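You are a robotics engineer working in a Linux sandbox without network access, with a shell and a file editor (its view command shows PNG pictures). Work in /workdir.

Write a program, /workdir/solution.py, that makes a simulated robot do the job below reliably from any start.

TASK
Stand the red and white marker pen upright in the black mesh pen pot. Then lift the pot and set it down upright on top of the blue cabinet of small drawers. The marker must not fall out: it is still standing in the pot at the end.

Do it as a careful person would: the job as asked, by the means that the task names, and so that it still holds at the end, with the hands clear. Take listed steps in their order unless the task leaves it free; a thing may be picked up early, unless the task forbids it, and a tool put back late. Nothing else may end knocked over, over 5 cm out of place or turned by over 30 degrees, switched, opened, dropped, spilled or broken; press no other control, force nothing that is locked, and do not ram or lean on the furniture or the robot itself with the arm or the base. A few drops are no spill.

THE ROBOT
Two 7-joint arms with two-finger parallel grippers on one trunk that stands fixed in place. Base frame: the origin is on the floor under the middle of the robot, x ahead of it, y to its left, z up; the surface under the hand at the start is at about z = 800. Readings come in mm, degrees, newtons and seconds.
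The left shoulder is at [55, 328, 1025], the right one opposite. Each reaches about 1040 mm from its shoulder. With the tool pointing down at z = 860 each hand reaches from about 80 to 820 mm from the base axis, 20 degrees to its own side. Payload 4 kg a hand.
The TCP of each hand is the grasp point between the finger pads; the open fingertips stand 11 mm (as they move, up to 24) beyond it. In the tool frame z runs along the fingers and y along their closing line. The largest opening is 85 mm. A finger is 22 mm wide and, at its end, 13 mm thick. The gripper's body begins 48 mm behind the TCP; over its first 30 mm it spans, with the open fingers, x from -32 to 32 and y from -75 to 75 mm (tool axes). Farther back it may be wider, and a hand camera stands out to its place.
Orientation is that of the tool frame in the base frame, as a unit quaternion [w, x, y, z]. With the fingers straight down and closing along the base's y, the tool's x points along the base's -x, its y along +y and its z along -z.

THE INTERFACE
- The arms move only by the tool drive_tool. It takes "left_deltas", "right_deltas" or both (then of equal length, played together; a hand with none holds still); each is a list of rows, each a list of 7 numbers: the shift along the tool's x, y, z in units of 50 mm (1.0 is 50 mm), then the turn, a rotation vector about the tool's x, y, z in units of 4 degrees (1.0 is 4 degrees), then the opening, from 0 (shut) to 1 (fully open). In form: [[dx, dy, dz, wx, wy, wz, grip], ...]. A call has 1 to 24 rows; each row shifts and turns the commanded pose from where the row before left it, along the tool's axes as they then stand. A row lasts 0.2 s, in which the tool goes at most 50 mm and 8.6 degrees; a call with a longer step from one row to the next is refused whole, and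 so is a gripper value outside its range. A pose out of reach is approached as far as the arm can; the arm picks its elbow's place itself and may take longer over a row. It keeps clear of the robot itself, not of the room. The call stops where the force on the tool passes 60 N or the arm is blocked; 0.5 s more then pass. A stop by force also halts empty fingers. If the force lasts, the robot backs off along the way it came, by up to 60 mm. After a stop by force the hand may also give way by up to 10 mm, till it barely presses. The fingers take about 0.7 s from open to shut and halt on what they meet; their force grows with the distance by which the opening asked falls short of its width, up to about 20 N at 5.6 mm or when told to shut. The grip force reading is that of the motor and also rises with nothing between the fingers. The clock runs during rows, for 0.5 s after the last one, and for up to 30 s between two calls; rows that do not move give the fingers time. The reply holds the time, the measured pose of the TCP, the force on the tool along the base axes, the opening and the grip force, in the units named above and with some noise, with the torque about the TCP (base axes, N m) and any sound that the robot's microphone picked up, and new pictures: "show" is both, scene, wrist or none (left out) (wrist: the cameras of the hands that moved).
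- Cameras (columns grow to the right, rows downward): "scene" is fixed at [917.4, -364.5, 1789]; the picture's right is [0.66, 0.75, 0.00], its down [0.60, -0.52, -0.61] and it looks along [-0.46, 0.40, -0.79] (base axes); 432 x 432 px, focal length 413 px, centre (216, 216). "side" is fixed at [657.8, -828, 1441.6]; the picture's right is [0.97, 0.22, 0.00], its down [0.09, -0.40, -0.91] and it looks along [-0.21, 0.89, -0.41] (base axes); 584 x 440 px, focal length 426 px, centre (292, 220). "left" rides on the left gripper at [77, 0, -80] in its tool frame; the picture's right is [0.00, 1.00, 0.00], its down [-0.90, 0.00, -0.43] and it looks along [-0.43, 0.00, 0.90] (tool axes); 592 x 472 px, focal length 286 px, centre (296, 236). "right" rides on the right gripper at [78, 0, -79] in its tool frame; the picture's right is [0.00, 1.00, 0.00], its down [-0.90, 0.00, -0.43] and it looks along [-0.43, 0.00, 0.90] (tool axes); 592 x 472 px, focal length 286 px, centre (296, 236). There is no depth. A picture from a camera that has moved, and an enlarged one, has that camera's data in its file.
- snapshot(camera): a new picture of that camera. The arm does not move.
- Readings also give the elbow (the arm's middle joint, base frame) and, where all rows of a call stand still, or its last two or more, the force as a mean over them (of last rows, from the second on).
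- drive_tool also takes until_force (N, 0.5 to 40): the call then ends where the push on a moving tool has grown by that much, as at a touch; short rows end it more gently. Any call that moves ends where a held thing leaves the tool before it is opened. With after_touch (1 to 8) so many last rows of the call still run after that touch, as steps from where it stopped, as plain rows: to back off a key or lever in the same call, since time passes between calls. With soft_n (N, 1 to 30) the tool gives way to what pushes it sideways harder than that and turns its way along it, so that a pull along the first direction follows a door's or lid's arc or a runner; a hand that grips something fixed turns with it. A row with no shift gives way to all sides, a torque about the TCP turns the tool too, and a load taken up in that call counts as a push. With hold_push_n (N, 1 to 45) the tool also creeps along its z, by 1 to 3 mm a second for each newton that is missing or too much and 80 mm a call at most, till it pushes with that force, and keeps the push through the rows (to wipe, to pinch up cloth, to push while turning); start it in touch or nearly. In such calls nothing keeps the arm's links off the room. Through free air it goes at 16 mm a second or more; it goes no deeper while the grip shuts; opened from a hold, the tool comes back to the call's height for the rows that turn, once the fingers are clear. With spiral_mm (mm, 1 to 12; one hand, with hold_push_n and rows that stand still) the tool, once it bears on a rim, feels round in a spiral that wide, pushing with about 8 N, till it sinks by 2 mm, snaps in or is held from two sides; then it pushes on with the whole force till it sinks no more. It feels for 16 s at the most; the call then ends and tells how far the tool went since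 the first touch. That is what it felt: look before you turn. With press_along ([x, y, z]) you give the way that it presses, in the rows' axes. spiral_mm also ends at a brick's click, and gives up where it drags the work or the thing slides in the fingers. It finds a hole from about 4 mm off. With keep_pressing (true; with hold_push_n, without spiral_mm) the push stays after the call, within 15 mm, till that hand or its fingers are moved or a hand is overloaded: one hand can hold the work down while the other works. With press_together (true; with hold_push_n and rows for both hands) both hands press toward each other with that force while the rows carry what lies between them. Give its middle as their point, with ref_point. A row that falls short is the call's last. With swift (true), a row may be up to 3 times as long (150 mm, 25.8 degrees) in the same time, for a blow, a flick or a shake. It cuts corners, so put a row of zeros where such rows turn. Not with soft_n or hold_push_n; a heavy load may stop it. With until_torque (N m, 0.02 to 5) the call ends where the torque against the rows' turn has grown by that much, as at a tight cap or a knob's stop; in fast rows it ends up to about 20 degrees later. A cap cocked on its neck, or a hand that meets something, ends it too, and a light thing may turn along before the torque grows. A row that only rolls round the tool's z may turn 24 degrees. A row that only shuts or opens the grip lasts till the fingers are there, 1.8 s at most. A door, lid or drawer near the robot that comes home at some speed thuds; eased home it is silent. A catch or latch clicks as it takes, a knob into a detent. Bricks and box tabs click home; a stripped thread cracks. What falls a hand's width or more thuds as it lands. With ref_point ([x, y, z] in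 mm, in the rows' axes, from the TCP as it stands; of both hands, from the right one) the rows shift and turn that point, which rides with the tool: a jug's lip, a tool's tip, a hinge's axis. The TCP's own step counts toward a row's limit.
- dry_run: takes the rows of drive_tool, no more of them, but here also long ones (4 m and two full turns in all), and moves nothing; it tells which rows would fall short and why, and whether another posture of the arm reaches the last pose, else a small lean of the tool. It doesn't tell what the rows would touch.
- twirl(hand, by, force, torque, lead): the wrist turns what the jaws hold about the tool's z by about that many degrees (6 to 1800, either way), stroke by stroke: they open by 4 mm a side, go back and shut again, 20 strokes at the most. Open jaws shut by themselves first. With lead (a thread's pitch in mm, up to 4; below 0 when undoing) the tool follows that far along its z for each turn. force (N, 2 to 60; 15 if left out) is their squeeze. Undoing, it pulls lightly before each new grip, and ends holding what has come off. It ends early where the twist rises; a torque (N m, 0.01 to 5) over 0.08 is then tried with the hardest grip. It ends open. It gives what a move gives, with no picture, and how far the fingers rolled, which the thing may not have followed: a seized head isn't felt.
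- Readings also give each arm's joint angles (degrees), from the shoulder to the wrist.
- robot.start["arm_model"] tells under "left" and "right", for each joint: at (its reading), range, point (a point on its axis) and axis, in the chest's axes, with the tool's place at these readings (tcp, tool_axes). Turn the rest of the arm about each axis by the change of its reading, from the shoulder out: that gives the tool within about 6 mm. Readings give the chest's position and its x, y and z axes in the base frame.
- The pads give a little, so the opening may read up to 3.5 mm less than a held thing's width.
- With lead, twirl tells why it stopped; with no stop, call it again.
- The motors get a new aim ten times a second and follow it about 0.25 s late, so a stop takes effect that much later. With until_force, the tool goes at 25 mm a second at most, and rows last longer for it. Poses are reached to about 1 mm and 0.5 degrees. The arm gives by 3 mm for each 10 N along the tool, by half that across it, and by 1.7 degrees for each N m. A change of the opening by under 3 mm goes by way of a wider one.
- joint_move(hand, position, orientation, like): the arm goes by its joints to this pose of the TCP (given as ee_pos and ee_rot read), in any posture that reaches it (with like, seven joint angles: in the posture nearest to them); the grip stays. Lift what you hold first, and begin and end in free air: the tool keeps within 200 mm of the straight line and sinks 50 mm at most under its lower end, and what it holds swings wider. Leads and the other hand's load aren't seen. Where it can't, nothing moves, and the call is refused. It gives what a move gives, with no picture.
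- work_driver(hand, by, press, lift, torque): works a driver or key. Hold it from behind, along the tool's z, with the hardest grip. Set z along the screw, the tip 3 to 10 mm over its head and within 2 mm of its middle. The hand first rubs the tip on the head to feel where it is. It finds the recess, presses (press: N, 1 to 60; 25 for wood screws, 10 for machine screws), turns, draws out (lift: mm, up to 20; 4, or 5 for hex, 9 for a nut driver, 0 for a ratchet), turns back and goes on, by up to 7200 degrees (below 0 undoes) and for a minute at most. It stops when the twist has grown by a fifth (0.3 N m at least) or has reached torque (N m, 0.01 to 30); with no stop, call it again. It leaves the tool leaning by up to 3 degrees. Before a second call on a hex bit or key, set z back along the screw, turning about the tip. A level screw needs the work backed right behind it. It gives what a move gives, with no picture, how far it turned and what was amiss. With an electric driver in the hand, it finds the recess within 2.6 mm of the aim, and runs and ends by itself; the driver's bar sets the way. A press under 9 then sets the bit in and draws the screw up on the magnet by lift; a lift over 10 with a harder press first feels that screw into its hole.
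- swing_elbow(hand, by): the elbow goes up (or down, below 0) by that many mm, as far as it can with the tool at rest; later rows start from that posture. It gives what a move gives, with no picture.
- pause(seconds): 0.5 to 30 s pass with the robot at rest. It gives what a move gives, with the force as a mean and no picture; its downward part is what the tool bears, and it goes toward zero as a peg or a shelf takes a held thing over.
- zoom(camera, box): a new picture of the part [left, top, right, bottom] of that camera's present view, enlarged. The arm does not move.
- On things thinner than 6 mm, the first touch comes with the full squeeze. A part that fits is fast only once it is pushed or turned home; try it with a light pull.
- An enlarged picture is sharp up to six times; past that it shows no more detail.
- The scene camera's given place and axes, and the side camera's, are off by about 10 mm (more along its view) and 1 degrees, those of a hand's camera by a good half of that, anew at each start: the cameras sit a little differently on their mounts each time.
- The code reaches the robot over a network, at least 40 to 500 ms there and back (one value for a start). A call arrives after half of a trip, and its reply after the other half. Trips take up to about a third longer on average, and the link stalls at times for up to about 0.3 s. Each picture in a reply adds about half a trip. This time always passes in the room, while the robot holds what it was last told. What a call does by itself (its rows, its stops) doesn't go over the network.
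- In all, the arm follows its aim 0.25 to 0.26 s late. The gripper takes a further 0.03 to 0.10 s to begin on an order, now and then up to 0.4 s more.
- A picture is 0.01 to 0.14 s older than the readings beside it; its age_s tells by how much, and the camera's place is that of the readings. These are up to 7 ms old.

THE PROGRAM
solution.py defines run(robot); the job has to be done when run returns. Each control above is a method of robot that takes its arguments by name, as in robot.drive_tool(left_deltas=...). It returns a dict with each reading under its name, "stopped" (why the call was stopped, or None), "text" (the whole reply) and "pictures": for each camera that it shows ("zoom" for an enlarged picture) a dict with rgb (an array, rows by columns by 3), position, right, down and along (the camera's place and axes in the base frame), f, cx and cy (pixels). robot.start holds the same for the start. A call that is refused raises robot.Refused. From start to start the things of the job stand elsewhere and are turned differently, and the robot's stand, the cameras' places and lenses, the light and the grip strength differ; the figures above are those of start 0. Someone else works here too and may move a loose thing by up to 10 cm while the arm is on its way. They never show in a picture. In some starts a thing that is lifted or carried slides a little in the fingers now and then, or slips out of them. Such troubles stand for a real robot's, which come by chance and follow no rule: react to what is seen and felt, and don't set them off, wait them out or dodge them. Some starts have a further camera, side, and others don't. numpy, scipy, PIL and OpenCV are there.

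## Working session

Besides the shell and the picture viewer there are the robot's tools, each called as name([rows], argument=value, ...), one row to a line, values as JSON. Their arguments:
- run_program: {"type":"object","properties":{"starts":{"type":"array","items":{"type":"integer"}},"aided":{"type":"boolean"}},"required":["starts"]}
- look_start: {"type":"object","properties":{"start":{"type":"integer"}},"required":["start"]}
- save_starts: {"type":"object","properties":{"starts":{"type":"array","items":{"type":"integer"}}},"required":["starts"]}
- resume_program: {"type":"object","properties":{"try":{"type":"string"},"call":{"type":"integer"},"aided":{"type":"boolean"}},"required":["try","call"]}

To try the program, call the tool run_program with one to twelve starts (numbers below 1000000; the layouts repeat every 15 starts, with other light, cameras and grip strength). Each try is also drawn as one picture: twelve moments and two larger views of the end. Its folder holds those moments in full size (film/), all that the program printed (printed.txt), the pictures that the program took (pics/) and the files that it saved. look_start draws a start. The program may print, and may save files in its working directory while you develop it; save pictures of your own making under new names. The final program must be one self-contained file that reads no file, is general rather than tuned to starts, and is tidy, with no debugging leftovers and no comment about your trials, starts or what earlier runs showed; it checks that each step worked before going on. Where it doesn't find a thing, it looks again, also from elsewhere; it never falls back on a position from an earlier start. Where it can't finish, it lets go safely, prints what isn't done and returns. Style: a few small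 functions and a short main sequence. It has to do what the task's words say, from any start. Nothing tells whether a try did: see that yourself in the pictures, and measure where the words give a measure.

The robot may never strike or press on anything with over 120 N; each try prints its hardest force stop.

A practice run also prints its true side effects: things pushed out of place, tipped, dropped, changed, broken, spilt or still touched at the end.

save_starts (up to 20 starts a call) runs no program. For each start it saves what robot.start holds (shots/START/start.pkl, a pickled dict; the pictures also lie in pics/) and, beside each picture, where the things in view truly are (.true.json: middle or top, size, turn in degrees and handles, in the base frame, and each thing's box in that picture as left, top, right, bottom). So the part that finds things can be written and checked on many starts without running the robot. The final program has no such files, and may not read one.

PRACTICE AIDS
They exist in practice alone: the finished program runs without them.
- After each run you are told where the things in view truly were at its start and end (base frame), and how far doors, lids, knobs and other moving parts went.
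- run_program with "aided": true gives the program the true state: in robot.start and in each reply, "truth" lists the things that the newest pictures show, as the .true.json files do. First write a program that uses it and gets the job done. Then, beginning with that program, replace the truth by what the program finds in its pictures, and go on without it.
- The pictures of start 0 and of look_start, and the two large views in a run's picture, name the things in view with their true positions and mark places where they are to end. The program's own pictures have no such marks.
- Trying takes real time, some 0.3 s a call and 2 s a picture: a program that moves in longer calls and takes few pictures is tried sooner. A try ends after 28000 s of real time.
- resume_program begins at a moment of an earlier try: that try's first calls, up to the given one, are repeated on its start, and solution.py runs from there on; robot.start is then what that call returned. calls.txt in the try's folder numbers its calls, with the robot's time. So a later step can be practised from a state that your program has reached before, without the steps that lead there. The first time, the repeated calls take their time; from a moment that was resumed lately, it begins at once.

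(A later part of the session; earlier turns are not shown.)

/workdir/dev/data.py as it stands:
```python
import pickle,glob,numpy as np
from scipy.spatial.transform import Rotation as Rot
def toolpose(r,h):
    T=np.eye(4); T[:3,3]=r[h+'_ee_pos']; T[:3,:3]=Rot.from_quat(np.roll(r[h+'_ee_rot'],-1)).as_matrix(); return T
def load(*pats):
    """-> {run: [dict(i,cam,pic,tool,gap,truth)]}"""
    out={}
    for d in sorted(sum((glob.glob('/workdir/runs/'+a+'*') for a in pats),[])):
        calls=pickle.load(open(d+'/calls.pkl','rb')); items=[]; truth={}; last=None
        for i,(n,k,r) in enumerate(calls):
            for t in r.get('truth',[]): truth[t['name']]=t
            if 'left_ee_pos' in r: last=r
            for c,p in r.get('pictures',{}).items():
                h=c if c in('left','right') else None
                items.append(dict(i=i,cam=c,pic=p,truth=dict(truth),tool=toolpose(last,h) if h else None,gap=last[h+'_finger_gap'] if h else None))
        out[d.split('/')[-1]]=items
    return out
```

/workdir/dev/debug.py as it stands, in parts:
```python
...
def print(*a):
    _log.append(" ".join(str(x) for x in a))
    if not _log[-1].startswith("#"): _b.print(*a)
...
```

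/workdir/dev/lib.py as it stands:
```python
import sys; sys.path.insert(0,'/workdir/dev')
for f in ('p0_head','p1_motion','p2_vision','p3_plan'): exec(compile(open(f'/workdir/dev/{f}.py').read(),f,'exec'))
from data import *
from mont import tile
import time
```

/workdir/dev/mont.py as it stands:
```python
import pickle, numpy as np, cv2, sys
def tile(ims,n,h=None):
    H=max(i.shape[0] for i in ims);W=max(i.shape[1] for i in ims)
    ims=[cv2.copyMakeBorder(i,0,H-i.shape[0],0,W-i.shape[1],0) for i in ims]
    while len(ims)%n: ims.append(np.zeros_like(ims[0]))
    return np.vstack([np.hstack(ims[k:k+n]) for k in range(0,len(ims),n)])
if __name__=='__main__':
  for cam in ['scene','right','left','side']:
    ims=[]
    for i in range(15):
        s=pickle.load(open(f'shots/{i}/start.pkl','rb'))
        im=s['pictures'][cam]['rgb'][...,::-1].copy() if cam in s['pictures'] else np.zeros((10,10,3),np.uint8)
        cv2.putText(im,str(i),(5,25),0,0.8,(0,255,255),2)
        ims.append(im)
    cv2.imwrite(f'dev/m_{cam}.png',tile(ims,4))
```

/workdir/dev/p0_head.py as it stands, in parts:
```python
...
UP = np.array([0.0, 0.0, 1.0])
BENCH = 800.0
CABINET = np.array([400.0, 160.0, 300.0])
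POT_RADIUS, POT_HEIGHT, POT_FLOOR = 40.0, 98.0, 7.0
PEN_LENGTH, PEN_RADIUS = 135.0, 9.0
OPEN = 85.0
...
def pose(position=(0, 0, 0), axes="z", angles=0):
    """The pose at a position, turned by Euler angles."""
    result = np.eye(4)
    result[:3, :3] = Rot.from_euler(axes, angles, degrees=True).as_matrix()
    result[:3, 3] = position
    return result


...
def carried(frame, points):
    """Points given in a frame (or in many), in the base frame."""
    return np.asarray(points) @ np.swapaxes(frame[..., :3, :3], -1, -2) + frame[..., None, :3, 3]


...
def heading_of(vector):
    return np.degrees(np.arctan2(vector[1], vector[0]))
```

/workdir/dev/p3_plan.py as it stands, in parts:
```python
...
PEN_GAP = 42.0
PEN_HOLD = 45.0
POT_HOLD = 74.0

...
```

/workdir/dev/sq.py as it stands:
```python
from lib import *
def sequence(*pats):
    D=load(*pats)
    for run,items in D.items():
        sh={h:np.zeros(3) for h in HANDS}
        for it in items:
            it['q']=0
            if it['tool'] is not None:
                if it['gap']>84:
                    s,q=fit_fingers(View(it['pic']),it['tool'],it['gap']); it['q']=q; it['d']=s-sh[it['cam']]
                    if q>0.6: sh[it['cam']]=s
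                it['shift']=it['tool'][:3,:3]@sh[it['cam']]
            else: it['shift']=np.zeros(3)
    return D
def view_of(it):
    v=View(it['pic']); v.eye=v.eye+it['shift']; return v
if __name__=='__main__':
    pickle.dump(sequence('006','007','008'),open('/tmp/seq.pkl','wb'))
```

```bash
cd /workdir && cat > dev/p2_vision.py <<'E'


# ---------------------------------------------------------------- pictures

class View:
    """A picture with its camera, and layers that tell how light, pale, red and blue it is."""

    def __init__(self, picture):
        self.eye = np.array(picture["position"], float)
        self.axes = np.array([picture[name] for name in ("right", "down", "along")])
        self.focal, self.centre = picture["f"], np.array([picture["cx"], picture["cy"]]) - 0.5
        r, g, b = cv2.GaussianBlur(picture["rgb"].astype(float) + 8, (0, 0), 0.7).transpose(2, 0, 1)
        self.light, self.pale = np.log(r + g + b), np.log(b)
        self.red = np.clip(((r - g) / (r + g) - 0.18) / 0.24, 0, 1)
        self.blue = (b - r) / (b + r) > 0.13

    def pixels(self, points):
        local = (points - self.eye) @ self.axes.T
        return self.centre + self.focal * local[..., :2] / np.maximum(local[..., 2:], 1e-3)

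    def rays(self, pixels):
        return unit(np.c_[(pixels - self.centre) / self.focal, np.ones(len(pixels))] @ self.axes)

    def grain(self, points):
        """The width of a pixel at these points."""
        return np.linalg.norm(points - self.eye, axis=-1) / self.focal

    def read(self, layer, pixels):
        """A layer's values at these pixels, NaN outside the picture."""
        return map_coordinates(layer, [pixels[..., 1], pixels[..., 0]], order=1, cval=np.nan)

    def across(self, line, width):
        """How light it is on one side of a line of points, on the line and on its other side."""
        pixels = self.pixels(line)
        normals = unit(np.gradient(pixels, axis=-2)[..., ::-1] * [1, -1])
        normals *= np.maximum(width / self.grain(line), 2)[..., None]
        return [self.read(self.light, pixels + side * normals) for side in (1, 0, -1)]


def mean_within(values, low, high):
    """The mean over the last axis of values held within bounds; what is out of the picture counts as nought."""
    return np.nan_to_num(np.clip(values, low, high)).mean(-1)


def climb(score, guesses, steps):
    """Goes from the best guess, by ever finer steps, to a peak of the score; gives its place and height."""
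    moves = grid(*[(0, -0.5, 0.5, -1, 1)] * len(steps)) * steps
    for _ in range(8):
        scores = score(guesses)
        best = guesses[np.argmax(scores)]
        guesses, moves = best + moves, moves * 0.6
    return best, scores.max()


def find_mount(view, tool, gap):
    """How far a hand's camera sits off its given place (tool axes), by the open fingers' outline; or None."""
    ends = [[(9.7, 5, 9), (9.7, 1.5, 9)], [(7, 0, 11), (-7, 0, 11)], [(-10.6, 0, 5), (-10.6, 0, -14)]]
    edges = np.array([np.linspace(*pair, 5) for pair in ends]) + [0, gap / 2, 0]
    edges = np.concatenate([edges[:, ::-1], edges * [1, -1, 1]])

    def score(shifts):
        outside, _, inside = view.across(carried(tool, edges - shifts[:, None, None]), 1)
        fingers = mean_within((outside - inside).reshape(len(shifts), 2, -1), -0.3, 1)
        return (fingers.mean(1) + fingers.min(1)) / 2

    shift, quality = climb(score, grid(range(-18, 19, 2), np.arange(-15, 16, 1.5), range(-24, 25, 2)), [2, 1.5, 2])
    print("# mount", shift.round(1), round(quality, 2))  #D
    return shift if quality > 0.6 else None


def find_pot(view, near=None):
    """The point that the pot stands on, a dark ring over a dark disc: on the bench, or near a point; or None."""
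    ring = np.array([pose(angles=angle)[:3, 0] for angle in range(0, 360, 10)])

    def score(bases):
        outer, rim, inner = view.across(bases[:, None] + (POT_RADIUS + 0.5) * ring + (POT_HEIGHT - 3) * UP, 5)
        inside, _, outside = view.across(bases[:, None] + (POT_RADIUS + 2) * ring + 3 * UP, 4)
        rim, floor = mean_within((outer + inner) / 2 - rim, -0.3, 0.7), mean_within(outside - inside, -0.3, 0.9)
        return np.minimum(rim + floor / 2, 3 * np.minimum(rim, floor))

    if near is None:
        guesses = grid(range(200, 1000, 5), range(-600, 600, 5), [BENCH])
    else:
        guesses = near + grid(range(-30, 31, 2), range(-30, 31, 2), [0])
    base, quality = climb(score, guesses, [5, 5, 0])
    print("# pot", base.round(1), round(quality, 2))  #D
    return base if quality > (0.47 if near is None else 0.3) else None


def pen_scores(view, caps, axes):
    """How well markers with their caps' middles here, pointing these ways, match the picture."""
    sides = unit(np.cross(axes, view.eye - caps))
    frames = np.stack([axes, sides, np.cross(sides, axes)], 1)

    def read(layer, along, around, radius):
        points = [(x, radius * np.sin(angle), radius * np.cos(angle)) for x in along for angle in np.radians(around)]
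        return view.read(layer, view.pixels(caps[:, None] + np.array(points) @ frames))

    def red(*where):
        return mean_within(read(view.red, *where), 0, 1)

    blur = max(3, 2.5 * view.grain(caps[0]))
    cap, barrel, tail = (-22, -19, -10, 0, 10, 19), (-98, -90, -80, -50, -40, -32), (-110, -107)
    past = 23.5 + blur * np.r_[0.5, 1]
    beyond = np.minimum(red(past, [0], 6), red(past, [180], 6)) + red(-past, (-30, 0, 30), 9)
    cap = red(cap, (-45, -20, 0, 20, 45), 9) - red(cap, (-90, 90), 10 + blur) - beyond / 4
    tail = np.minimum(red(tail, (-30, 0, 30), 8) - red(tail, (-90, 90), 9 + blur), 0.5)
    barrel = read(view.pale, barrel, (-25, 25), 8) - read(view.pale, barrel, (-90, 90), 9 + blur)
    return np.maximum(cap, 0) * (0.3 + 0.6 * tail + 2 * mean_within(barrel, -0.2, 0.2))


def find_pen(view, near=None):
    """The pose of the marker lying on the bench, x toward its cap: anywhere, or near a pose; or None."""
    def score(guesses):
        x, y, turn = guesses.T
        return pen_scores(view, np.c_[x, y, 0 * x + BENCH + PEN_RADIUS], np.c_[np.cos(turn), np.sin(turn), 0 * x])

    if near is None:
        rays = view.rays(cv2.connectedComponentsWithStats(np.uint8(view.red > 0.6))[3])
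        spots, turns = view.eye + rays * (BENCH + PEN_RADIUS - view.eye[2]) / rays[:, 2:], np.arange(0, 360, 5)
    else:
        spots, turns = carried(near, [[PEN_CAP, 0, 0]]), heading_of(near[:, 0]) + np.r_[-3, 0, 3]
    fits = [climb(score, grid(x + np.r_[-6, 0, 6], y + np.r_[-6, 0, 6], np.radians(turns)), [5, 5, 0.08])
            for x, y, _ in spots]
    (x, y, turn), quality = max(fits, key=lambda fit: fit[1])
    pen = pose([x, y, BENCH + PEN_RADIUS], "z", np.degrees(turn)) @ pose([-PEN_CAP, 0, 0])
    print("# pen", pen[:3, 3].round(1), round(np.degrees(turn)), round(quality, 2))  #D
    return pen if quality > (0.48 if near is None else 0.3) else None


def find_slide(view, tool, held):
    """The pose in the tool's frame of a marker held by its cap, which may have slid or swung since it was there."""
    def poses(guesses):
        return np.array([held @ pose([PEN_CAP, 0, 0], "y", swing) @ pose([slide, 0, 0]) for slide, swing in guesses])

    def score(guesses):
        caps = tool @ poses(guesses)
        return pen_scores(view, caps[:, :3, 3], caps[:, :3, 0]) - abs(guesses).sum(1) / 400

    best, quality = climb(score, grid(range(-24, 25, 2), range(-40, 41, 4)), [2, 4])
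    print("# slide", best.round(1), round(quality, 2))  #D
    return poses([best])[0] @ pose([-PEN_CAP, 0, 0]) if quality > 0.25 else held


def shows_pen_in(view, pot):
    """Whether something red stands out of a pot."""
    column = np.zeros(view.red.shape, np.uint8)
    corners = pot + grid((-45, 45), (-45, 45), (POT_HEIGHT + 10, PEN_LENGTH + POT_FLOOR))
    cv2.fillConvexPoly(column, cv2.convexHull(view.pixels(corners).astype(np.int32)), 1)
    area = (column * (view.red > 0.6)).sum() * view.grain(pot + POT_HEIGHT * UP) ** 2
    print("# red area", round(area))  #D
    return area > 100


def blue_outline(view):
    """Rays to the outline of the largest blue thing in a picture."""
    _, labels, stats, _ = cv2.connectedComponentsWithStats(cv2.dilate(np.uint8(view.blue), np.ones((9, 9))))
    outline = np.zeros(view.blue.shape, np.uint8)
    if len(stats) > 1:
        blue = view.blue & (labels == 1 + stats[1:, cv2.CC_STAT_AREA].argmax())
        cv2.polylines(outline, [cv2.convexHull(np.argwhere(blue)[:, ::-1])], True, 1, 2)
        outline &= blue
    return view.rays(np.argwhere(outline[2:-2, 2:-2])[::4, ::-1] + 2)


def find_cabinet(view, near=None):
    """The pose of the cabinet's base, y toward its back: the box that the blue outline grazes; or None."""
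    rays, level = blue_outline(view), BENCH + CABINET[2] / 2
    if len(rays) < 60:
        return None

    def score(guesses, scale=15):
        turns = Rot.from_euler("z", guesses[:, 2:], degrees=True).as_matrix()
        eyes, ways = (view.eye - np.insert(guesses[:, None, :2], 2, level, 2)) @ turns, rays @ turns + 1e-9
        middles, halves = -eyes / ways, CABINET / 2 / abs(ways)
        chords = (middles + halves).min(-1) - (middles - halves).max(-1)
        return (1 / (1 + (chords / scale) ** 2)).mean(1)

    if near is None:
        x, y, _ = view.eye + rays.mean(0) * (level - view.eye[2]) / rays[:, 2].mean()
        guesses = [x, y, 0] + grid(range(-200, 201, 20), range(-200, 201, 20), range(-90, 90, 10))
        guess = climb(lambda guesses: score(guesses, 50), guesses, [20, 20, 10])[0]
    else:
        guess = np.r_[near[:2, 3], heading_of(near[:, 0])]
    (x, y, turn), quality = climb(score, guess + grid(range(-48, 49, 8), range(-48, 49, 8), range(-6, 7, 2)), [8, 8, 2])
    cabinet = pose([x, y, BENCH], "z", turn)
    print("# cabinet", round(x), round(y), round(turn, 1), round(quality, 2), len(rays))  #D
    if quality > 0.4:
        return cabinet if cabinet[:3, 1] @ cabinet[:3, 3] > 0 else cabinet @ pose(angles=180)
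E
python3 - <<'E'
s=open('/workdir/dev/p0_head.py').read()
s=s.replace('PEN_LENGTH, PEN_RADIUS = 135.0, 9.0','PEN_LENGTH, PEN_RADIUS, PEN_CAP = 135.0, 9.0, 45.0')
s+='''

def unit(vectors):
    return vectors / (np.linalg.norm(vectors, axis=-1, keepdims=True) + 1e-9)


def grid(*ranges):
    return np.array(list(product(*ranges)), float)
'''
open('/workdir/dev/p0_head.py','w').write(s)
s=open('/workdir/dev/p3_plan.py').read()
s=s.replace('PEN_HOLD = 45.0\n','').replace('PEN_HOLD','PEN_CAP')
open('/workdir/dev/p3_plan.py','w').write(s)
E
cat > dev/t.py <<'E'
import lib
from lib import *
from sq import view_of
D=pickle.load(open('/tmp/seq.pkl','rb'))
log=[]; lib.print=lambda *a: log.append(a)
for run,items in D.items():
    out=[]; held=None
    for it in items:
        if it['tool'] is None or 'marker pen' not in it['truth']: continue
        T=it['tool']; v=view_of(it); tr=it['truth']['marker pen']
        if 12<it['gap']<25:
            if tr['centre'][2]<811: held=np.linalg.inv(T)@pose(tr['centre'],'z',tr['yaw'])
            find_slide(v,T,held); a=log[-1]
            h2=held@pose([45,0,0],'y',15)@pose([-37,0,0]); find_slide(v,T,h2); b=log[-1]
            out.append(f"{a[1].round().astype(int)}{a[2]:.2f}~{b[1].round().astype(int)}")
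        elif 'pen pot' in it['truth']:
            c=np.array(it['truth']['pen pot']['centre'])-[0,0,49]
            if np.linalg.norm(v.eye-c)<400:
                shows_pen_in(v,c); out.append(f"{'in' if tr['centre'][2]>850 else 'out'}:{log[-1][1]}")
    print(run[4:],' '.join(out))
E
python3 dev/t.py
```

```text
start1 out:0 out:0 [0 0]0.75~[  1 -12] [0 0]0.71~[  1 -12] [-2  0]0.68~[  0 -12] [-1  1]0.82~[  0 -12] in:725 in:833 in:1192 in:2442 in:2438 in:2485 in:2176 in:2203 in:946
start2 out:0 out:0 [-1  0]0.62~[  0 -12] [-2  0]0.62~[  0 -12] [-2  1]0.64~[ -4 -12] [10  3]0.63~[ -4 -12] in:707 in:830 in:946 in:1194 in:1234 in:1234 in:1117 in:1137 in:868
start0 [-1  0]0.72~[  0 -12] [-1  0]0.66~[ -1 -12] [-1  1]0.50~[  3 -38] [0 1]0.74~[  2 -12] in:719 in:768 in:758 in:718 in:720 in:714 in:660 in:662 in:742
start13 [0 0]0.65~[  0 -12] [2 0]0.62~[  1 -12] [-4  1]0.56~[ -5 -12] [-4  1]0.79~[ -9 -12] in:697 in:681 in:684 in:668 in:665 in:673 in:632 in:642 in:650
start3 out:0 out:0 [-1  0]0.64~[ -1 -12] [-2  0]0.63~[ -1 -12] [-1  1]0.64~[ -2 -12] [0 2]0.85~[ -4 -13] in:709 in:823 in:886 in:1073 in:1070 in:1062 in:1019 in:1027 in:849
start4 out:0 out:0 [0 1]0.66~[  0 -12] [0 1]0.69~[  1 -11] [ 27 -38]0.39~[-4  1] [ 4 17]0.27~[-4  4] in:707 in:735 in:740 in:675 in:683 in:671 in:622 in:620 in:689
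start5 out:0 out:0 [1 3]0.38~[-5  0] [ 2 12]0.28~[-5 -1] [-1 -1]0.46~[-9 -9] [-1  0]0.47~[-8 -7] in:646 in:813 in:895 in:1070 in:1016 in:1018 in:953 in:947 in:810
start6 out:0 out:0 [-3  0]0.64~[ -2 -12] [-3  0]0.63~[-14 -14] [-2  2]0.43~[-6  4] [6 3]0.44~[-12 -12] in:689 in:685 in:678 in:620 in:619 in:626 in:609 in:608 in:661
start7 out:0 out:0 [1 0]0.48~[ 18 -36] [3 4]0.40~[ -9 -15] [-3  0]0.75~[ -2 -12] [-3  1]0.80~[ -1 -11] in:707 in:704 in:696 in:635 in:642 in:636 in:631 in:635 in:700
start8 out:0 out:0 out:0 out:0 [0 0]0.60~[-2  2] [0 0]0.62~[-10 -14] [0 0]0.66~[-11 -14] [0 0]0.86~[  1 -12] in:707 in:718 in:711 in:734 in:725 in:719 in:668 in:669 in:695
start10 out:0 out:0 [0 0]0.74~[  3 -12] [0 0]0.73~[-11 -15] [-2  0]0.70~[-12 -14] [-1  0]0.76~[  0 -12] in:708 in:729 in:710 in:637 in:636 in:634 in:605 in:590 in:657
start11 out:0 out:0 out:0 out:1 [2 6]0.47~[-7 -8] [2 3]0.43~[ -7 -10] [0 2]0.52~[ -8 -12] [0 0]0.62~[-8 -8] in:678 in:691 in:685 in:684 in:685 in:687 in:660 in:659 in:683
start12 [0 0]0.76~[  0 -12] [0 0]0.82~[  1 -12] [-3  0]0.46~[ -2 -12] [-3  1]0.67~[ -1 -11] in:698 in:837 in:1031 in:1405 in:1393 in:1399 in:1417 in:1446 in:989
start14 out:0 out:0 out:0 out:0 [-1 -6]0.62~[ -8 -13] [-1 -7]0.65~[ -8 -13] [2 4]0.35~[-5  0] [0 0]0.56~[ -9 -14] in:680 in:685 in:681 in:649 in:642 in:644 in:621 in:630 in:669
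start15 [0 0]0.63~[  2 -12] [0 0]0.55~[-2  0] [0 0]0.61~[  2 -12] [0 0]0.84~[ -1 -13] in:719 in:734 in:737 in:678 in:678 in:660 in:642 in:639 in:679
start16 out:0 out:0 [-1  0]0.60~[ -1 -12] [0 0]0.61~[ -1 -12] [-2  2]0.54~[-12 -13] [-2  1]0.69~[ -5 -12] in:695 in:715 in:1100 in:1433 in:1389 in:1496 in:1206 in:1233 in:836
start17 out:0 out:0 [0 0]0.71~[  4 -12] [0 0]0.78~[  4 -12] [-2  0]0.64~[ -2 -12] [-3  1]0.77~[  0 -11] in:710 in:834 in:930 in:1102 in:1082 in:1088 in:1077 in:1075 in:882
start18 out:0 out:0 [0 0]0.69~[  0 -13] [0 0]0.59~[-2  4] [0 0]0.59~[  0 -12] [0 0]0.84~[ -2 -13] in:703 in:824 in:947 in:1353 in:1341 in:1356 in:1196 in:1212 in:860
start19 out:0 out:0 [-2  0]0.89~[-11 -14] [-1  0]0.83~[-7 -2] [-5  1]0.57~[-14 -13] [-6  0]0.58~[-9 -6] in:693 in:704 in:688 in:644 in:645 in:632 in:635 in:646 in:706
start9 [1 1]0.43~[  1 -12] [1 1]0.38~[  7 -16] [2 1]0.43~[  3 -12] [1 1]0.51~[  3 -12] in:654 in:684 in:675 in:632 in:625 in:630 in:593 in:594 in:643
```

```bash
cd /workdir; ls dev runs | head -100; cat dev/p0_head.py dev/p1_motion.py
```

```text
dev:
aided_main.py
base.py
cal.pkl
cal.py
data.py
debug.py
drift.py
events.py
kin.py
lib.py
m_left.png
m_right.png
m_scene.png
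m_side.png
mont.py
ov.py
p0_head.py
p1_motion.py
p2_vision.py
p3_plan.py
sheet.py
sq.py
t.py
tcab.py
tpen.py
v.png

runs:
002_start2
003_start2
004_start2
005_start2
006_start1
006_start2
007_start0
007_start13
007_start3
007_start4
007_start5
007_start6
007_start7
007_start8
008_start10
008_start11
008_start12
008_start14
008_start15
008_start16
008_start17
008_start18
008_start19
008_start9
"""Stand the marker in the mesh pot, then set the pot on top of the blue cabinet.

Lengths are in mm and angles in degrees.  A pose is a 4 x 4 matrix in the base frame.
"""
from itertools import product

import cv2
import numpy as np
from scipy.ndimage import map_coordinates
from scipy.spatial.transform import Rotation as Rot

HANDS = ("left", "right")
UP = np.array([0.0, 0.0, 1.0])
BENCH = 800.0
CABINET = np.array([400.0, 160.0, 300.0])
POT_RADIUS, POT_HEIGHT, POT_FLOOR = 40.0, 98.0, 7.0
PEN_LENGTH, PEN_RADIUS, PEN_CAP = 135.0, 9.0, 45.0
OPEN = 85.0


class Trouble(Exception):
    """A step didn't work."""


# ---------------------------------------------------------------- poses

def pose(position=(0, 0, 0), axes="z", angles=0):
    """The pose at a position, turned by Euler angles."""
    result = np.eye(4)
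    result[:3, :3] = Rot.from_euler(axes, angles, degrees=True).as_matrix()
    result[:3, 3] = position
    return result


def aim(position, heading, tilt):
    """A tool pose, camera on top, with the fingers tilted from straight down toward a heading."""
    return pose(position, "ZYX", [heading, -tilt, 180])


def carried(frame, points):
    """Points given in a frame (or in many), in the base frame."""
    return np.asarray(points) @ np.swapaxes(frame[..., :3, :3], -1, -2) + frame[..., None, :3, 3]


def raised(frame, height):
    return pose(height * UP) @ frame


def backed(tool, distance):
    return tool @ pose([0, 0, -distance])


def between(start, end, count):
    """Evenly spaced poses after start, up to and with end."""
    turn = Rot.from_matrix(start[:3, :3].T @ end[:3, :3]).as_rotvec()
    share = np.arange(1, count + 1)[:, None] / count
    poses = np.tile(np.eye(4), (count, 1, 1))
    poses[:, :3, :3] = start[:3, :3] @ Rot.from_rotvec(share * turn).as_matrix()
    poses[:, :3, 3] = start[:3, 3] + share * (end - start)[:3, 3]
    return list(poses)


def apart(a, b):
    """The distance and the angle between two poses."""
    return np.linalg.norm((a - b)[:3, 3]), np.degrees(Rot.from_matrix(a[:3, :3].T @ b[:3, :3]).magnitude())


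def heading_of(vector):
    return np.degrees(np.arctan2(vector[1], vector[0]))



def unit(vectors):
    return vectors / (np.linalg.norm(vectors, axis=-1, keepdims=True) + 1e-9)


def grid(*ranges):
    return np.array(list(product(*ranges)), float)

# ---------------------------------------------------------------- arms

HAND_BALLS = np.array(
    [(0, 0, -z, 46) for z in (310, 260, 210)] + [(0, 0, -165, 42), (0, 0, -120, 42), (0, 0, -75, 30),
     (82, 0, -98, 26), (-40, 0, -102, 26), (58, 26, -153, 28), (58, -26, -153, 28)]
    + [(0, y, z, 20) for y in (-58, 58) for z in (-80, -40)], float)


class Arm:
    """The kinematics of one arm; every method works on many postures at once."""

    def __init__(self, start, hand):
        model, chest = start["arm_model"][hand], np.array(start["chest axes"])
        self.at, self.limits = np.array(model["at"]), np.array(model["range"]).T
        self.points = np.array(model["point"]) @ chest + start["chest position"]
        self.axes = np.array(model["axis"]) @ chest
        self.tool = pose(np.array(model["tcp"]) @ chest + start["chest position"])
        self.tool[:3, :3] = (np.array(model["tool_axes"]) @ chest).T
        tool, points, axes = (part[0] for part in self.forward(np.zeros((1, 7))))
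        self.signs = np.sign(axes[:, 1] + axes[:, 2])
        self.shoulder = points[1]
        self.lengths = np.diff([points[1, 2], points[3, 2], points[5, 2], tool[2, 3]])

    def forward(self, joints):
        """The tool's pose, and a point on each joint's axis with that axis."""
        frame, points, axes = np.tile(np.eye(4), (len(joints), 1, 1)), [], []
        for point, axis, angle in zip(self.points, self.axes, np.radians(joints - self.at).T):
            points.append(carried(frame, [point])[:, 0])
            axes.append(frame[:, :3, :3] @ axis)
            frame[:, :3, :3] = frame[:, :3, :3] @ Rot.from_rotvec(angle[:, None] * axis).as_matrix()
            frame[:, :3, 3] = points[-1] - frame[:, :3, :3] @ point
        return frame @ self.tool, np.stack(points, 1), np.stack(axes, 1)

    def postures(self, tools, swivel, flip):
        """Joint angles for tool poses, with the elbow swung off its highest place and the wrist flipped or not."""
        upper, fore, hand = self.lengths
        reach = tools[:, :3, 3] - hand * tools[:, :3, 2] - self.shoulder
        span = np.linalg.norm(reach, axis=1)
        bend = np.arccos(np.clip((span ** 2 - upper ** 2 - fore ** 2) / (2 * upper * fore), -1, 1))
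        rise = np.arctan2(fore * np.sin(bend), upper + fore * np.cos(bend))
        turns = np.c_[np.arctan2(reach[:, 1], reach[:, 0]), np.arccos(reach[:, 2] / span), np.radians(swivel)]
        arm = Rot.from_euler("ZYZ", turns) * Rot.from_euler("y", -rise[:, None])
        tool = Rot.from_matrix(tools[:, :3, :3]) * Rot.from_euler("z", np.pi)
        shoulder = arm.as_euler("ZYZ", degrees=True)
        wrist = ((arm * Rot.from_euler("y", bend[:, None])).inv() * tool).as_euler("ZYZ", degrees=True)
        for angles, other in ((shoulder, abs(shoulder[:, 2]) > 90), (wrist, flip)):
            angles[other] = (angles[other] * [1, -1, 1] + [360, 180, 360]) % 360 - 180
        return np.c_[shoulder, np.degrees(bend), wrist] * self.signs

    def follow(self, joints, tools):
        """The nearest joint angles that bring the tool to these poses, and whether they do."""
        for _ in range(5):
            now, points, axes = self.forward(joints)
            turn = Rot.from_matrix(tools[:, :3, :3] @ now[:, :3, :3].transpose(0, 2, 1)).as_rotvec()
            error = np.c_[(tools - now)[:, :3, 3] / 300, turn]
            effect = np.concatenate([np.cross(axes, now[:, None, :3, 3] - points) / 300, axes], 2)
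            step = effect @ np.linalg.solve(effect.transpose(0, 2, 1) @ effect + 1e-3 * np.eye(6), error[..., None])
            joints = joints + np.degrees(step[..., 0])
        return joints, np.linalg.norm(error, axis=1) < 0.005

    def balls(self, joints, extra):
        """Centres and radii of balls that cover the arm, the hand and the extra ones in the tool's frame."""
        tool, points, _ = self.forward(joints)
        links = [points[:, j] + share * (points[:, j + 2] - points[:, j])
                 for j in (1, 3) for share in np.arange(0, 1, 0.2)]
        hand = np.vstack([HAND_BALLS, *extra])
        return (np.concatenate([np.stack(links, 1), carried(tool, hand[:, :3])], 1),
                np.r_[np.full(len(links), 52), hand[:, 3]])


def finger_balls(gap):
    return [(0, side * (gap / 2 + 5), z, 13) for side in (-1, 1) for z in (-15, fingertip(gap) - 12)]


def fingertip(gap):
    """How far the fingers stand beyond the TCP."""
    return 24 - 13 * (gap / OPEN) ** 2


def box_distance(points, half):
    excess = abs(points) - half
    return np.linalg.norm(np.maximum(excess, 0), axis=-1) + np.minimum(excess.max(-1), 0)


class Rig:
    """The robot, with what it knows of the room: it plans and makes moves that keep clear."""

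    def __init__(self, robot):
        self.robot, self.now = robot, robot.start
        self.arms = {hand: Arm(robot.start, hand) for hand in HANDS}
        self.grip = dict.fromkeys(HANDS, 1.0)
        self.cabinet = None
        self.pot = None

    def joints(self, hand):
        return np.array([self.now[hand + "_joint angles"]])

    def gap(self, hand):
        return self.now[hand + "_finger_gap"]

    def tool(self, hand):
        tool = pose(self.now[hand + "_ee_pos"])
        tool[:3, :3] = Rot.from_quat(np.roll(self.now[hand + "_ee_rot"], -1)).as_matrix()
        return tool

    def clearance(self, hand, joints, extra, mind_pot=True, clutter=0):
        """The least distance to the bench, cabinet, wall, pot, mast and other arm, for each posture."""
        centres, radii = self.arms[hand].balls(joints, extra)
        other = HANDS[hand == "left"]
        others, other_radii = self.arms[other].balls(self.joints(other), finger_balls(OPEN))
        local = carried(np.linalg.inv(self.cabinet), centres)
        distances = [centres[..., 2] - BENCH - clutter,
                     box_distance(local - [0, -4, CABINET[2] / 2], CABINET / 2 + [0, 4, 0]),
                     CABINET[1] / 2 + 10 - local[..., 1],
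                     box_distance(centres - [-50, 0, 1200], [70, 60, 420]),
                     (np.linalg.norm(centres[:, :, None] - others, axis=-1) - other_radii).min(-1) - 20]
        if mind_pot and self.pot is not None:
            offset = centres - self.pot
            side = np.stack([np.hypot(offset[..., 0], offset[..., 1]), offset[..., 2]], -1)
            distances.append(box_distance(side, [POT_RADIUS, POT_HEIGHT]))
        return (np.min(distances, 0) - radii).min(1)

    def rate(self, hand, paths, extra, mind_pot=True, here=False):
        """For each path of tool poses, the cost of the best posture to begin it in, and that posture."""
        arm, paths = self.arms[hand], np.array(paths)
        ways = list(product(range(len(paths)), [0] if here else range(-60, 61, 20), [False] if here else [False, True]))
        index, swivel, flip = map(np.array, zip(*ways))
        first = self.joints(hand).repeat(len(index), 0) if here else arm.postures(paths[index, 0], swivel, flip)
        joints, strain = first, np.zeros(len(index))
        base = (swivel / 60) ** 2 + abs(first - self.joints(hand)).max(1) / 200 + (first[:, 4] / 150) ** 2
        for step in range(paths.shape[1]):
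            joints, reached = arm.follow(joints, paths[index, step])
            slack = np.minimum(joints - arm.limits[0], arm.limits[1] - joints).min(1)
            room = self.clearance(hand, joints, extra, mind_pot)
            tight = np.maximum(1 - np.array([slack / 30, joints[:, 3] / 60, room / 40]), 0)
            strain = np.maximum(strain, [3, 3, 4] @ tight ** 2)
            keep = reached & (slack > 3) & (room > 2)
            index, first, joints, strain, base = (a[keep] for a in (index, first if step else joints, joints, strain, base))
            if not keep.any():
                break
        costs, postures = np.full(len(paths), np.inf), np.zeros((len(paths), 7))
        for k in np.argsort(-base - strain):
            costs[index[k]], postures[index[k]] = base[k] + strain[k], first[k]
        return costs, postures

    def route(self, hand, goal, extra):
        """Postures that lead to the goal posture: directly, or else by way of a third one."""
        start, limits = self.joints(hand)[0], self.arms[hand].limits
        needed = min(25, self.clearance(hand, np.array([start, goal]), extra, clutter=35).min() - 3)
        spread = np.linspace(0, 50, 400)[:, None] * np.random.default_rng(0).normal(size=(400, 7))
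        for via in np.clip((start + goal) / 2 + spread, limits[0] + 10, limits[1] - 10):
            way = np.vstack([np.linspace(start, via, 25), np.linspace(via, goal, 25)])
            if self.clearance(hand, way, extra, clutter=35).min() > needed:
                return [start, via, goal]
        raise Trouble(f"the {hand} arm has no clear way")

    def travel(self, hand, goal, load=()):
        """Goes through free air to a posture, in legs short enough to stay on the planned way."""
        stops = self.route(hand, goal, [*finger_balls(self.gap(hand)), *load])
        for a, b in zip(stops, stops[1:]):
            for joints in np.linspace(a, b, int(abs(b - a).max() // 70) + 2)[1:]:
                tools = self.arms[hand].forward(np.linspace(self.joints(hand)[0], joints, 6))[0]
                turn = np.roll(Rot.from_matrix(tools[-1, :3, :3]).as_quat(), 1)
                try:
                    self.now = self.robot.joint_move(hand=hand, position=tools[-1, :3, 3].tolist(),
                                                     orientation=turn.tolist(), like=joints.tolist())
                except self.robot.Refused:
                    self.move(hand, *tools[1:])
                if self.now["stopped"]:
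                    raise Trouble(f"the {hand} arm was stopped: {self.now['stopped']}")

    def rows(self, hand, tools, step):
        """The rows that lead along straight lines through these poses."""
        rows, last = [], self.tool(hand)
        for tool in tools:
            distance, angle = apart(last, tool)
            for stop in between(last, tool, int(max(distance / step, angle / 6)) + 1):
                change, last = np.linalg.inv(last) @ stop, stop
                turn = Rot.from_matrix(change[:3, :3]).as_rotvec(degrees=True)
                rows.append([*(change[:3, 3] / 50).tolist(), *(turn / 4).tolist(), self.grip[hand]])
        return rows

    def move(self, hand, *tools, step=25, **stops):
        """Moves along straight lines and comes to rest; tells whether a touch that was asked for ended it."""
        rows = self.rows(hand, tools, step) + [[0.0] * 6 + [self.grip[hand]]] * 2
        for first in range(0, len(rows), 24):
            self.now = self.robot.drive_tool(**{hand + "_deltas": rows[first:first + 24]}, show="none", **stops)
            if self.now["stopped"]:
                if stops:
                    return True
                raise Trouble(f"the {hand} arm was stopped: {self.now['stopped']}")
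        if tools and np.any(np.array(apart(self.tool(hand), tools[-1])) > [8, 4]):
            raise Trouble(f"the {hand} hand fell short")
        return False

    def set_gap(self, hand, gap):
        self.grip[hand] = gap / OPEN
        self.move(hand)

    def park(self, hand):
        """Draws an arm back to its own side, from where its camera overlooks the bench."""
        postures = np.array([[swing, -15, 0, 100, -20, 65, 35] for swing in (-10, 5, 20, 35)], float)
        room = self.clearance(hand, postures, finger_balls(OPEN))
        goal = postures[np.argmax(np.minimum(room, 60))]
        if room.max() > 20 and abs(goal - self.joints(hand)).max() > 20:
            self.travel(hand, goal)
```

```bash
cd /workdir; cat dev/p2_vision.py
```

```text
# ---------------------------------------------------------------- pictures

class View:
    """A picture with its camera, and layers that tell how light, pale, red and blue it is."""

    def __init__(self, picture):
        self.eye = np.array(picture["position"], float)
        self.axes = np.array([picture[name] for name in ("right", "down", "along")])
        self.focal, self.centre = picture["f"], np.array([picture["cx"], picture["cy"]]) - 0.5
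        r, g, b = cv2.GaussianBlur(picture["rgb"].astype(float) + 8, (0, 0), 0.7).transpose(2, 0, 1)
        self.light, self.pale = np.log(r + g + b), np.log(b)
        self.red = np.clip(((r - g) / (r + g) - 0.18) / 0.24, 0, 1)
        self.blue = (b - r) / (b + r) > 0.13

    def pixels(self, points):
        local = (points - self.eye) @ self.axes.T
        return self.centre + self.focal * local[..., :2] / np.maximum(local[..., 2:], 1e-3)

    def rays(self, pixels):
        return unit(np.c_[(pixels - self.centre) / self.focal, np.ones(len(pixels))] @ self.axes)

    def grain(self, points):
        """The width of a pixel at these points."""
        return np.linalg.norm(points - self.eye, axis=-1) / self.focal

    def read(self, layer, pixels):
        """A layer's values at these pixels, NaN outside the picture."""
        return map_coordinates(layer, [pixels[..., 1], pixels[..., 0]], order=1, cval=np.nan)

    def across(self, line, width):
        """How light it is on one side of a line of points, on the line and on its other side."""
        pixels = self.pixels(line)
        normals = unit(np.gradient(pixels, axis=-2)[..., ::-1] * [1, -1])
        normals *= np.maximum(width / self.grain(line), 2)[..., None]
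        return [self.read(self.light, pixels + side * normals) for side in (1, 0, -1)]


def mean_within(values, low, high):
    """The mean over the last axis of values held within bounds; what is out of the picture counts as nought."""
    return np.nan_to_num(np.clip(values, low, high)).mean(-1)


def climb(score, guesses, steps):
    """Goes from the best guess, by ever finer steps, to a peak of the score; gives its place and height."""
    moves = grid(*[(0, -0.5, 0.5, -1, 1)] * len(steps)) * steps
    for _ in range(8):
        scores = score(guesses)
        best = guesses[np.argmax(scores)]
        guesses, moves = best + moves, moves * 0.6
    return best, scores.max()


def find_mount(view, tool, gap):
    """How far a hand's camera sits off its given place (tool axes), by the open fingers' outline; or None."""
    ends = [[(9.7, 5, 9), (9.7, 1.5, 9)], [(7, 0, 11), (-7, 0, 11)], [(-10.6, 0, 5), (-10.6, 0, -14)]]
    edges = np.array([np.linspace(*pair, 5) for pair in ends]) + [0, gap / 2, 0]
    edges = np.concatenate([edges[:, ::-1], edges * [1, -1, 1]])

    def score(shifts):
        outside, _, inside = view.across(carried(tool, edges - shifts[:, None, None]), 1)
        fingers = mean_within((outside - inside).reshape(len(shifts), 2, -1), -0.3, 1)
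        return (fingers.mean(1) + fingers.min(1)) / 2

    shift, quality = climb(score, grid(range(-18, 19, 2), np.arange(-15, 16, 1.5), range(-24, 25, 2)), [2, 1.5, 2])
    print("# mount", shift.round(1), round(quality, 2))  #D
    return shift if quality > 0.6 else None


def find_pot(view, near=None):
    """The point that the pot stands on, a dark ring over a dark disc: on the bench, or near a point; or None."""
    ring = np.array([pose(angles=angle)[:3, 0] for angle in range(0, 360, 10)])

    def score(bases):
        outer, rim, inner = view.across(bases[:, None] + (POT_RADIUS + 0.5) * ring + (POT_HEIGHT - 3) * UP, 5)
        inside, _, outside = view.across(bases[:, None] + (POT_RADIUS + 2) * ring + 3 * UP, 4)
        rim, floor = mean_within((outer + inner) / 2 - rim, -0.3, 0.7), mean_within(outside - inside, -0.3, 0.9)
        return np.minimum(rim + floor / 2, 3 * np.minimum(rim, floor))

    if near is None:
        guesses = grid(range(200, 1000, 5), range(-600, 600, 5), [BENCH])
    else:
        guesses = near + grid(range(-30, 31, 2), range(-30, 31, 2), [0])
    base, quality = climb(score, guesses, [5, 5, 0])
    print("# pot", base.round(1), round(quality, 2))  #D
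    return base if quality > (0.47 if near is None else 0.3) else None


def pen_scores(view, caps, axes):
    """How well markers with their caps' middles here, pointing these ways, match the picture."""
    sides = unit(np.cross(axes, view.eye - caps))
    frames = np.stack([axes, sides, np.cross(sides, axes)], 1)

    def read(layer, along, around, radius):
        points = [(x, radius * np.sin(angle), radius * np.cos(angle)) for x in along for angle in np.radians(around)]
        return view.read(layer, view.pixels(caps[:, None] + np.array(points) @ frames))

    def red(*where):
        return mean_within(read(view.red, *where), 0, 1)

    blur = max(3, 2.5 * view.grain(caps[0]))
    cap, barrel, tail = (-22, -19, -10, 0, 10, 19), (-98, -90, -80, -50, -40, -32), (-110, -107)
    past = 23.5 + blur * np.r_[0.5, 1]
    beyond = np.minimum(red(past, [0], 6), red(past, [180], 6)) + red(-past, (-30, 0, 30), 9)
    cap = red(cap, (-45, -20, 0, 20, 45), 9) - red(cap, (-90, 90), 10 + blur) - beyond / 4
    tail = np.minimum(red(tail, (-30, 0, 30), 8) - red(tail, (-90, 90), 9 + blur), 0.5)
    barrel = read(view.pale, barrel, (-25, 25), 8) - read(view.pale, barrel, (-90, 90), 9 + blur)
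    return np.maximum(cap, 0) * (0.3 + 0.6 * tail + 2 * mean_within(barrel, -0.2, 0.2))


def find_pen(view, near=None):
    """The pose of the marker lying on the bench, x toward its cap: anywhere, or near a pose; or None."""
    def score(guesses):
        x, y, turn = guesses.T
        return pen_scores(view, np.c_[x, y, 0 * x + BENCH + PEN_RADIUS], np.c_[np.cos(turn), np.sin(turn), 0 * x])

    if near is None:
        rays = view.rays(cv2.connectedComponentsWithStats(np.uint8(view.red > 0.6))[3])
        spots, turns = view.eye + rays * (BENCH + PEN_RADIUS - view.eye[2]) / rays[:, 2:], np.arange(0, 360, 5)
    else:
        spots, turns = carried(near, [[PEN_CAP, 0, 0]]), heading_of(near[:, 0]) + np.r_[-3, 0, 3]
    fits = [climb(score, grid(x + np.r_[-6, 0, 6], y + np.r_[-6, 0, 6], np.radians(turns)), [5, 5, 0.08])
            for x, y, _ in spots]
    (x, y, turn), quality = max(fits, key=lambda fit: fit[1])
    pen = pose([x, y, BENCH + PEN_RADIUS], "z", np.degrees(turn)) @ pose([-PEN_CAP, 0, 0])
    print("# pen", pen[:3, 3].round(1), round(np.degrees(turn)), round(quality, 2))  #D
    return pen if quality > (0.48 if near is None else 0.3) else None


def find_slide(view, tool, held):
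    """The pose in the tool's frame of a marker held by its cap, which may have slid or swung since it was there."""
    def poses(guesses):
        return np.array([held @ pose([PEN_CAP, 0, 0], "y", swing) @ pose([slide, 0, 0]) for slide, swing in guesses])

    def score(guesses):
        caps = tool @ poses(guesses)
        return pen_scores(view, caps[:, :3, 3], caps[:, :3, 0]) - abs(guesses).sum(1) / 400

    best, quality = climb(score, grid(range(-24, 25, 2), range(-40, 41, 4)), [2, 4])
    print("# slide", best.round(1), round(quality, 2))  #D
    return poses([best])[0] @ pose([-PEN_CAP, 0, 0]) if quality > 0.25 else held


def shows_pen_in(view, pot):
    """Whether something red stands out of a pot."""
    column = np.zeros(view.red.shape, np.uint8)
    corners = pot + grid((-45, 45), (-45, 45), (POT_HEIGHT + 10, PEN_LENGTH + POT_FLOOR))
    cv2.fillConvexPoly(column, cv2.convexHull(view.pixels(corners).astype(np.int32)), 1)
    area = (column * (view.red > 0.6)).sum() * view.grain(pot + POT_HEIGHT * UP) ** 2
    print("# red area", round(area))  #D
    return area > 100


def blue_outline(view):
    """Rays to the outline of the largest blue thing in a picture."""
    _, labels, stats, _ = cv2.connectedComponentsWithStats(cv2.dilate(np.uint8(view.blue), np.ones((9, 9))))
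    outline = np.zeros(view.blue.shape, np.uint8)
    if len(stats) > 1:
        blue = view.blue & (labels == 1 + stats[1:, cv2.CC_STAT_AREA].argmax())
        cv2.polylines(outline, [cv2.convexHull(np.argwhere(blue)[:, ::-1])], True, 1, 2)
        outline &= blue
    return view.rays(np.argwhere(outline[2:-2, 2:-2])[::4, ::-1] + 2)


def find_cabinet(view, near=None):
    """The pose of the cabinet's base, y toward its back: the box that the blue outline grazes; or None."""
    rays, level = blue_outline(view), BENCH + CABINET[2] / 2
    if len(rays) < 60:
        return None

    def score(guesses, scale=15):
        turns = Rot.from_euler("z", guesses[:, 2:], degrees=True).as_matrix()
        eyes, ways = (view.eye - np.insert(guesses[:, None, :2], 2, level, 2)) @ turns, rays @ turns + 1e-9
        middles, halves = -eyes / ways, CABINET / 2 / abs(ways)
        chords = (middles + halves).min(-1) - (middles - halves).max(-1)
        return (1 / (1 + (chords / scale) ** 2)).mean(1)

    if near is None:
        x, y, _ = view.eye + rays.mean(0) * (level - view.eye[2]) / rays[:, 2].mean()
        guesses = [x, y, 0] + grid(range(-200, 201, 20), range(-200, 201, 20), range(-90, 90, 10))
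        guess = climb(lambda guesses: score(guesses, 50), guesses, [20, 20, 10])[0]
    else:
        guess = np.r_[near[:2, 3], heading_of(near[:, 0])]
    (x, y, turn), quality = climb(score, guess + grid(range(-48, 49, 8), range(-48, 49, 8), range(-6, 7, 2)), [8, 8, 2])
    cabinet = pose([x, y, BENCH], "z", turn)
    print("# cabinet", round(x), round(y), round(turn, 1), round(quality, 2), len(rays))  #D
    if quality > 0.4:
        return cabinet if cabinet[:3, 1] @ cabinet[:3, 3] > 0 else cabinet @ pose(angles=180)
```

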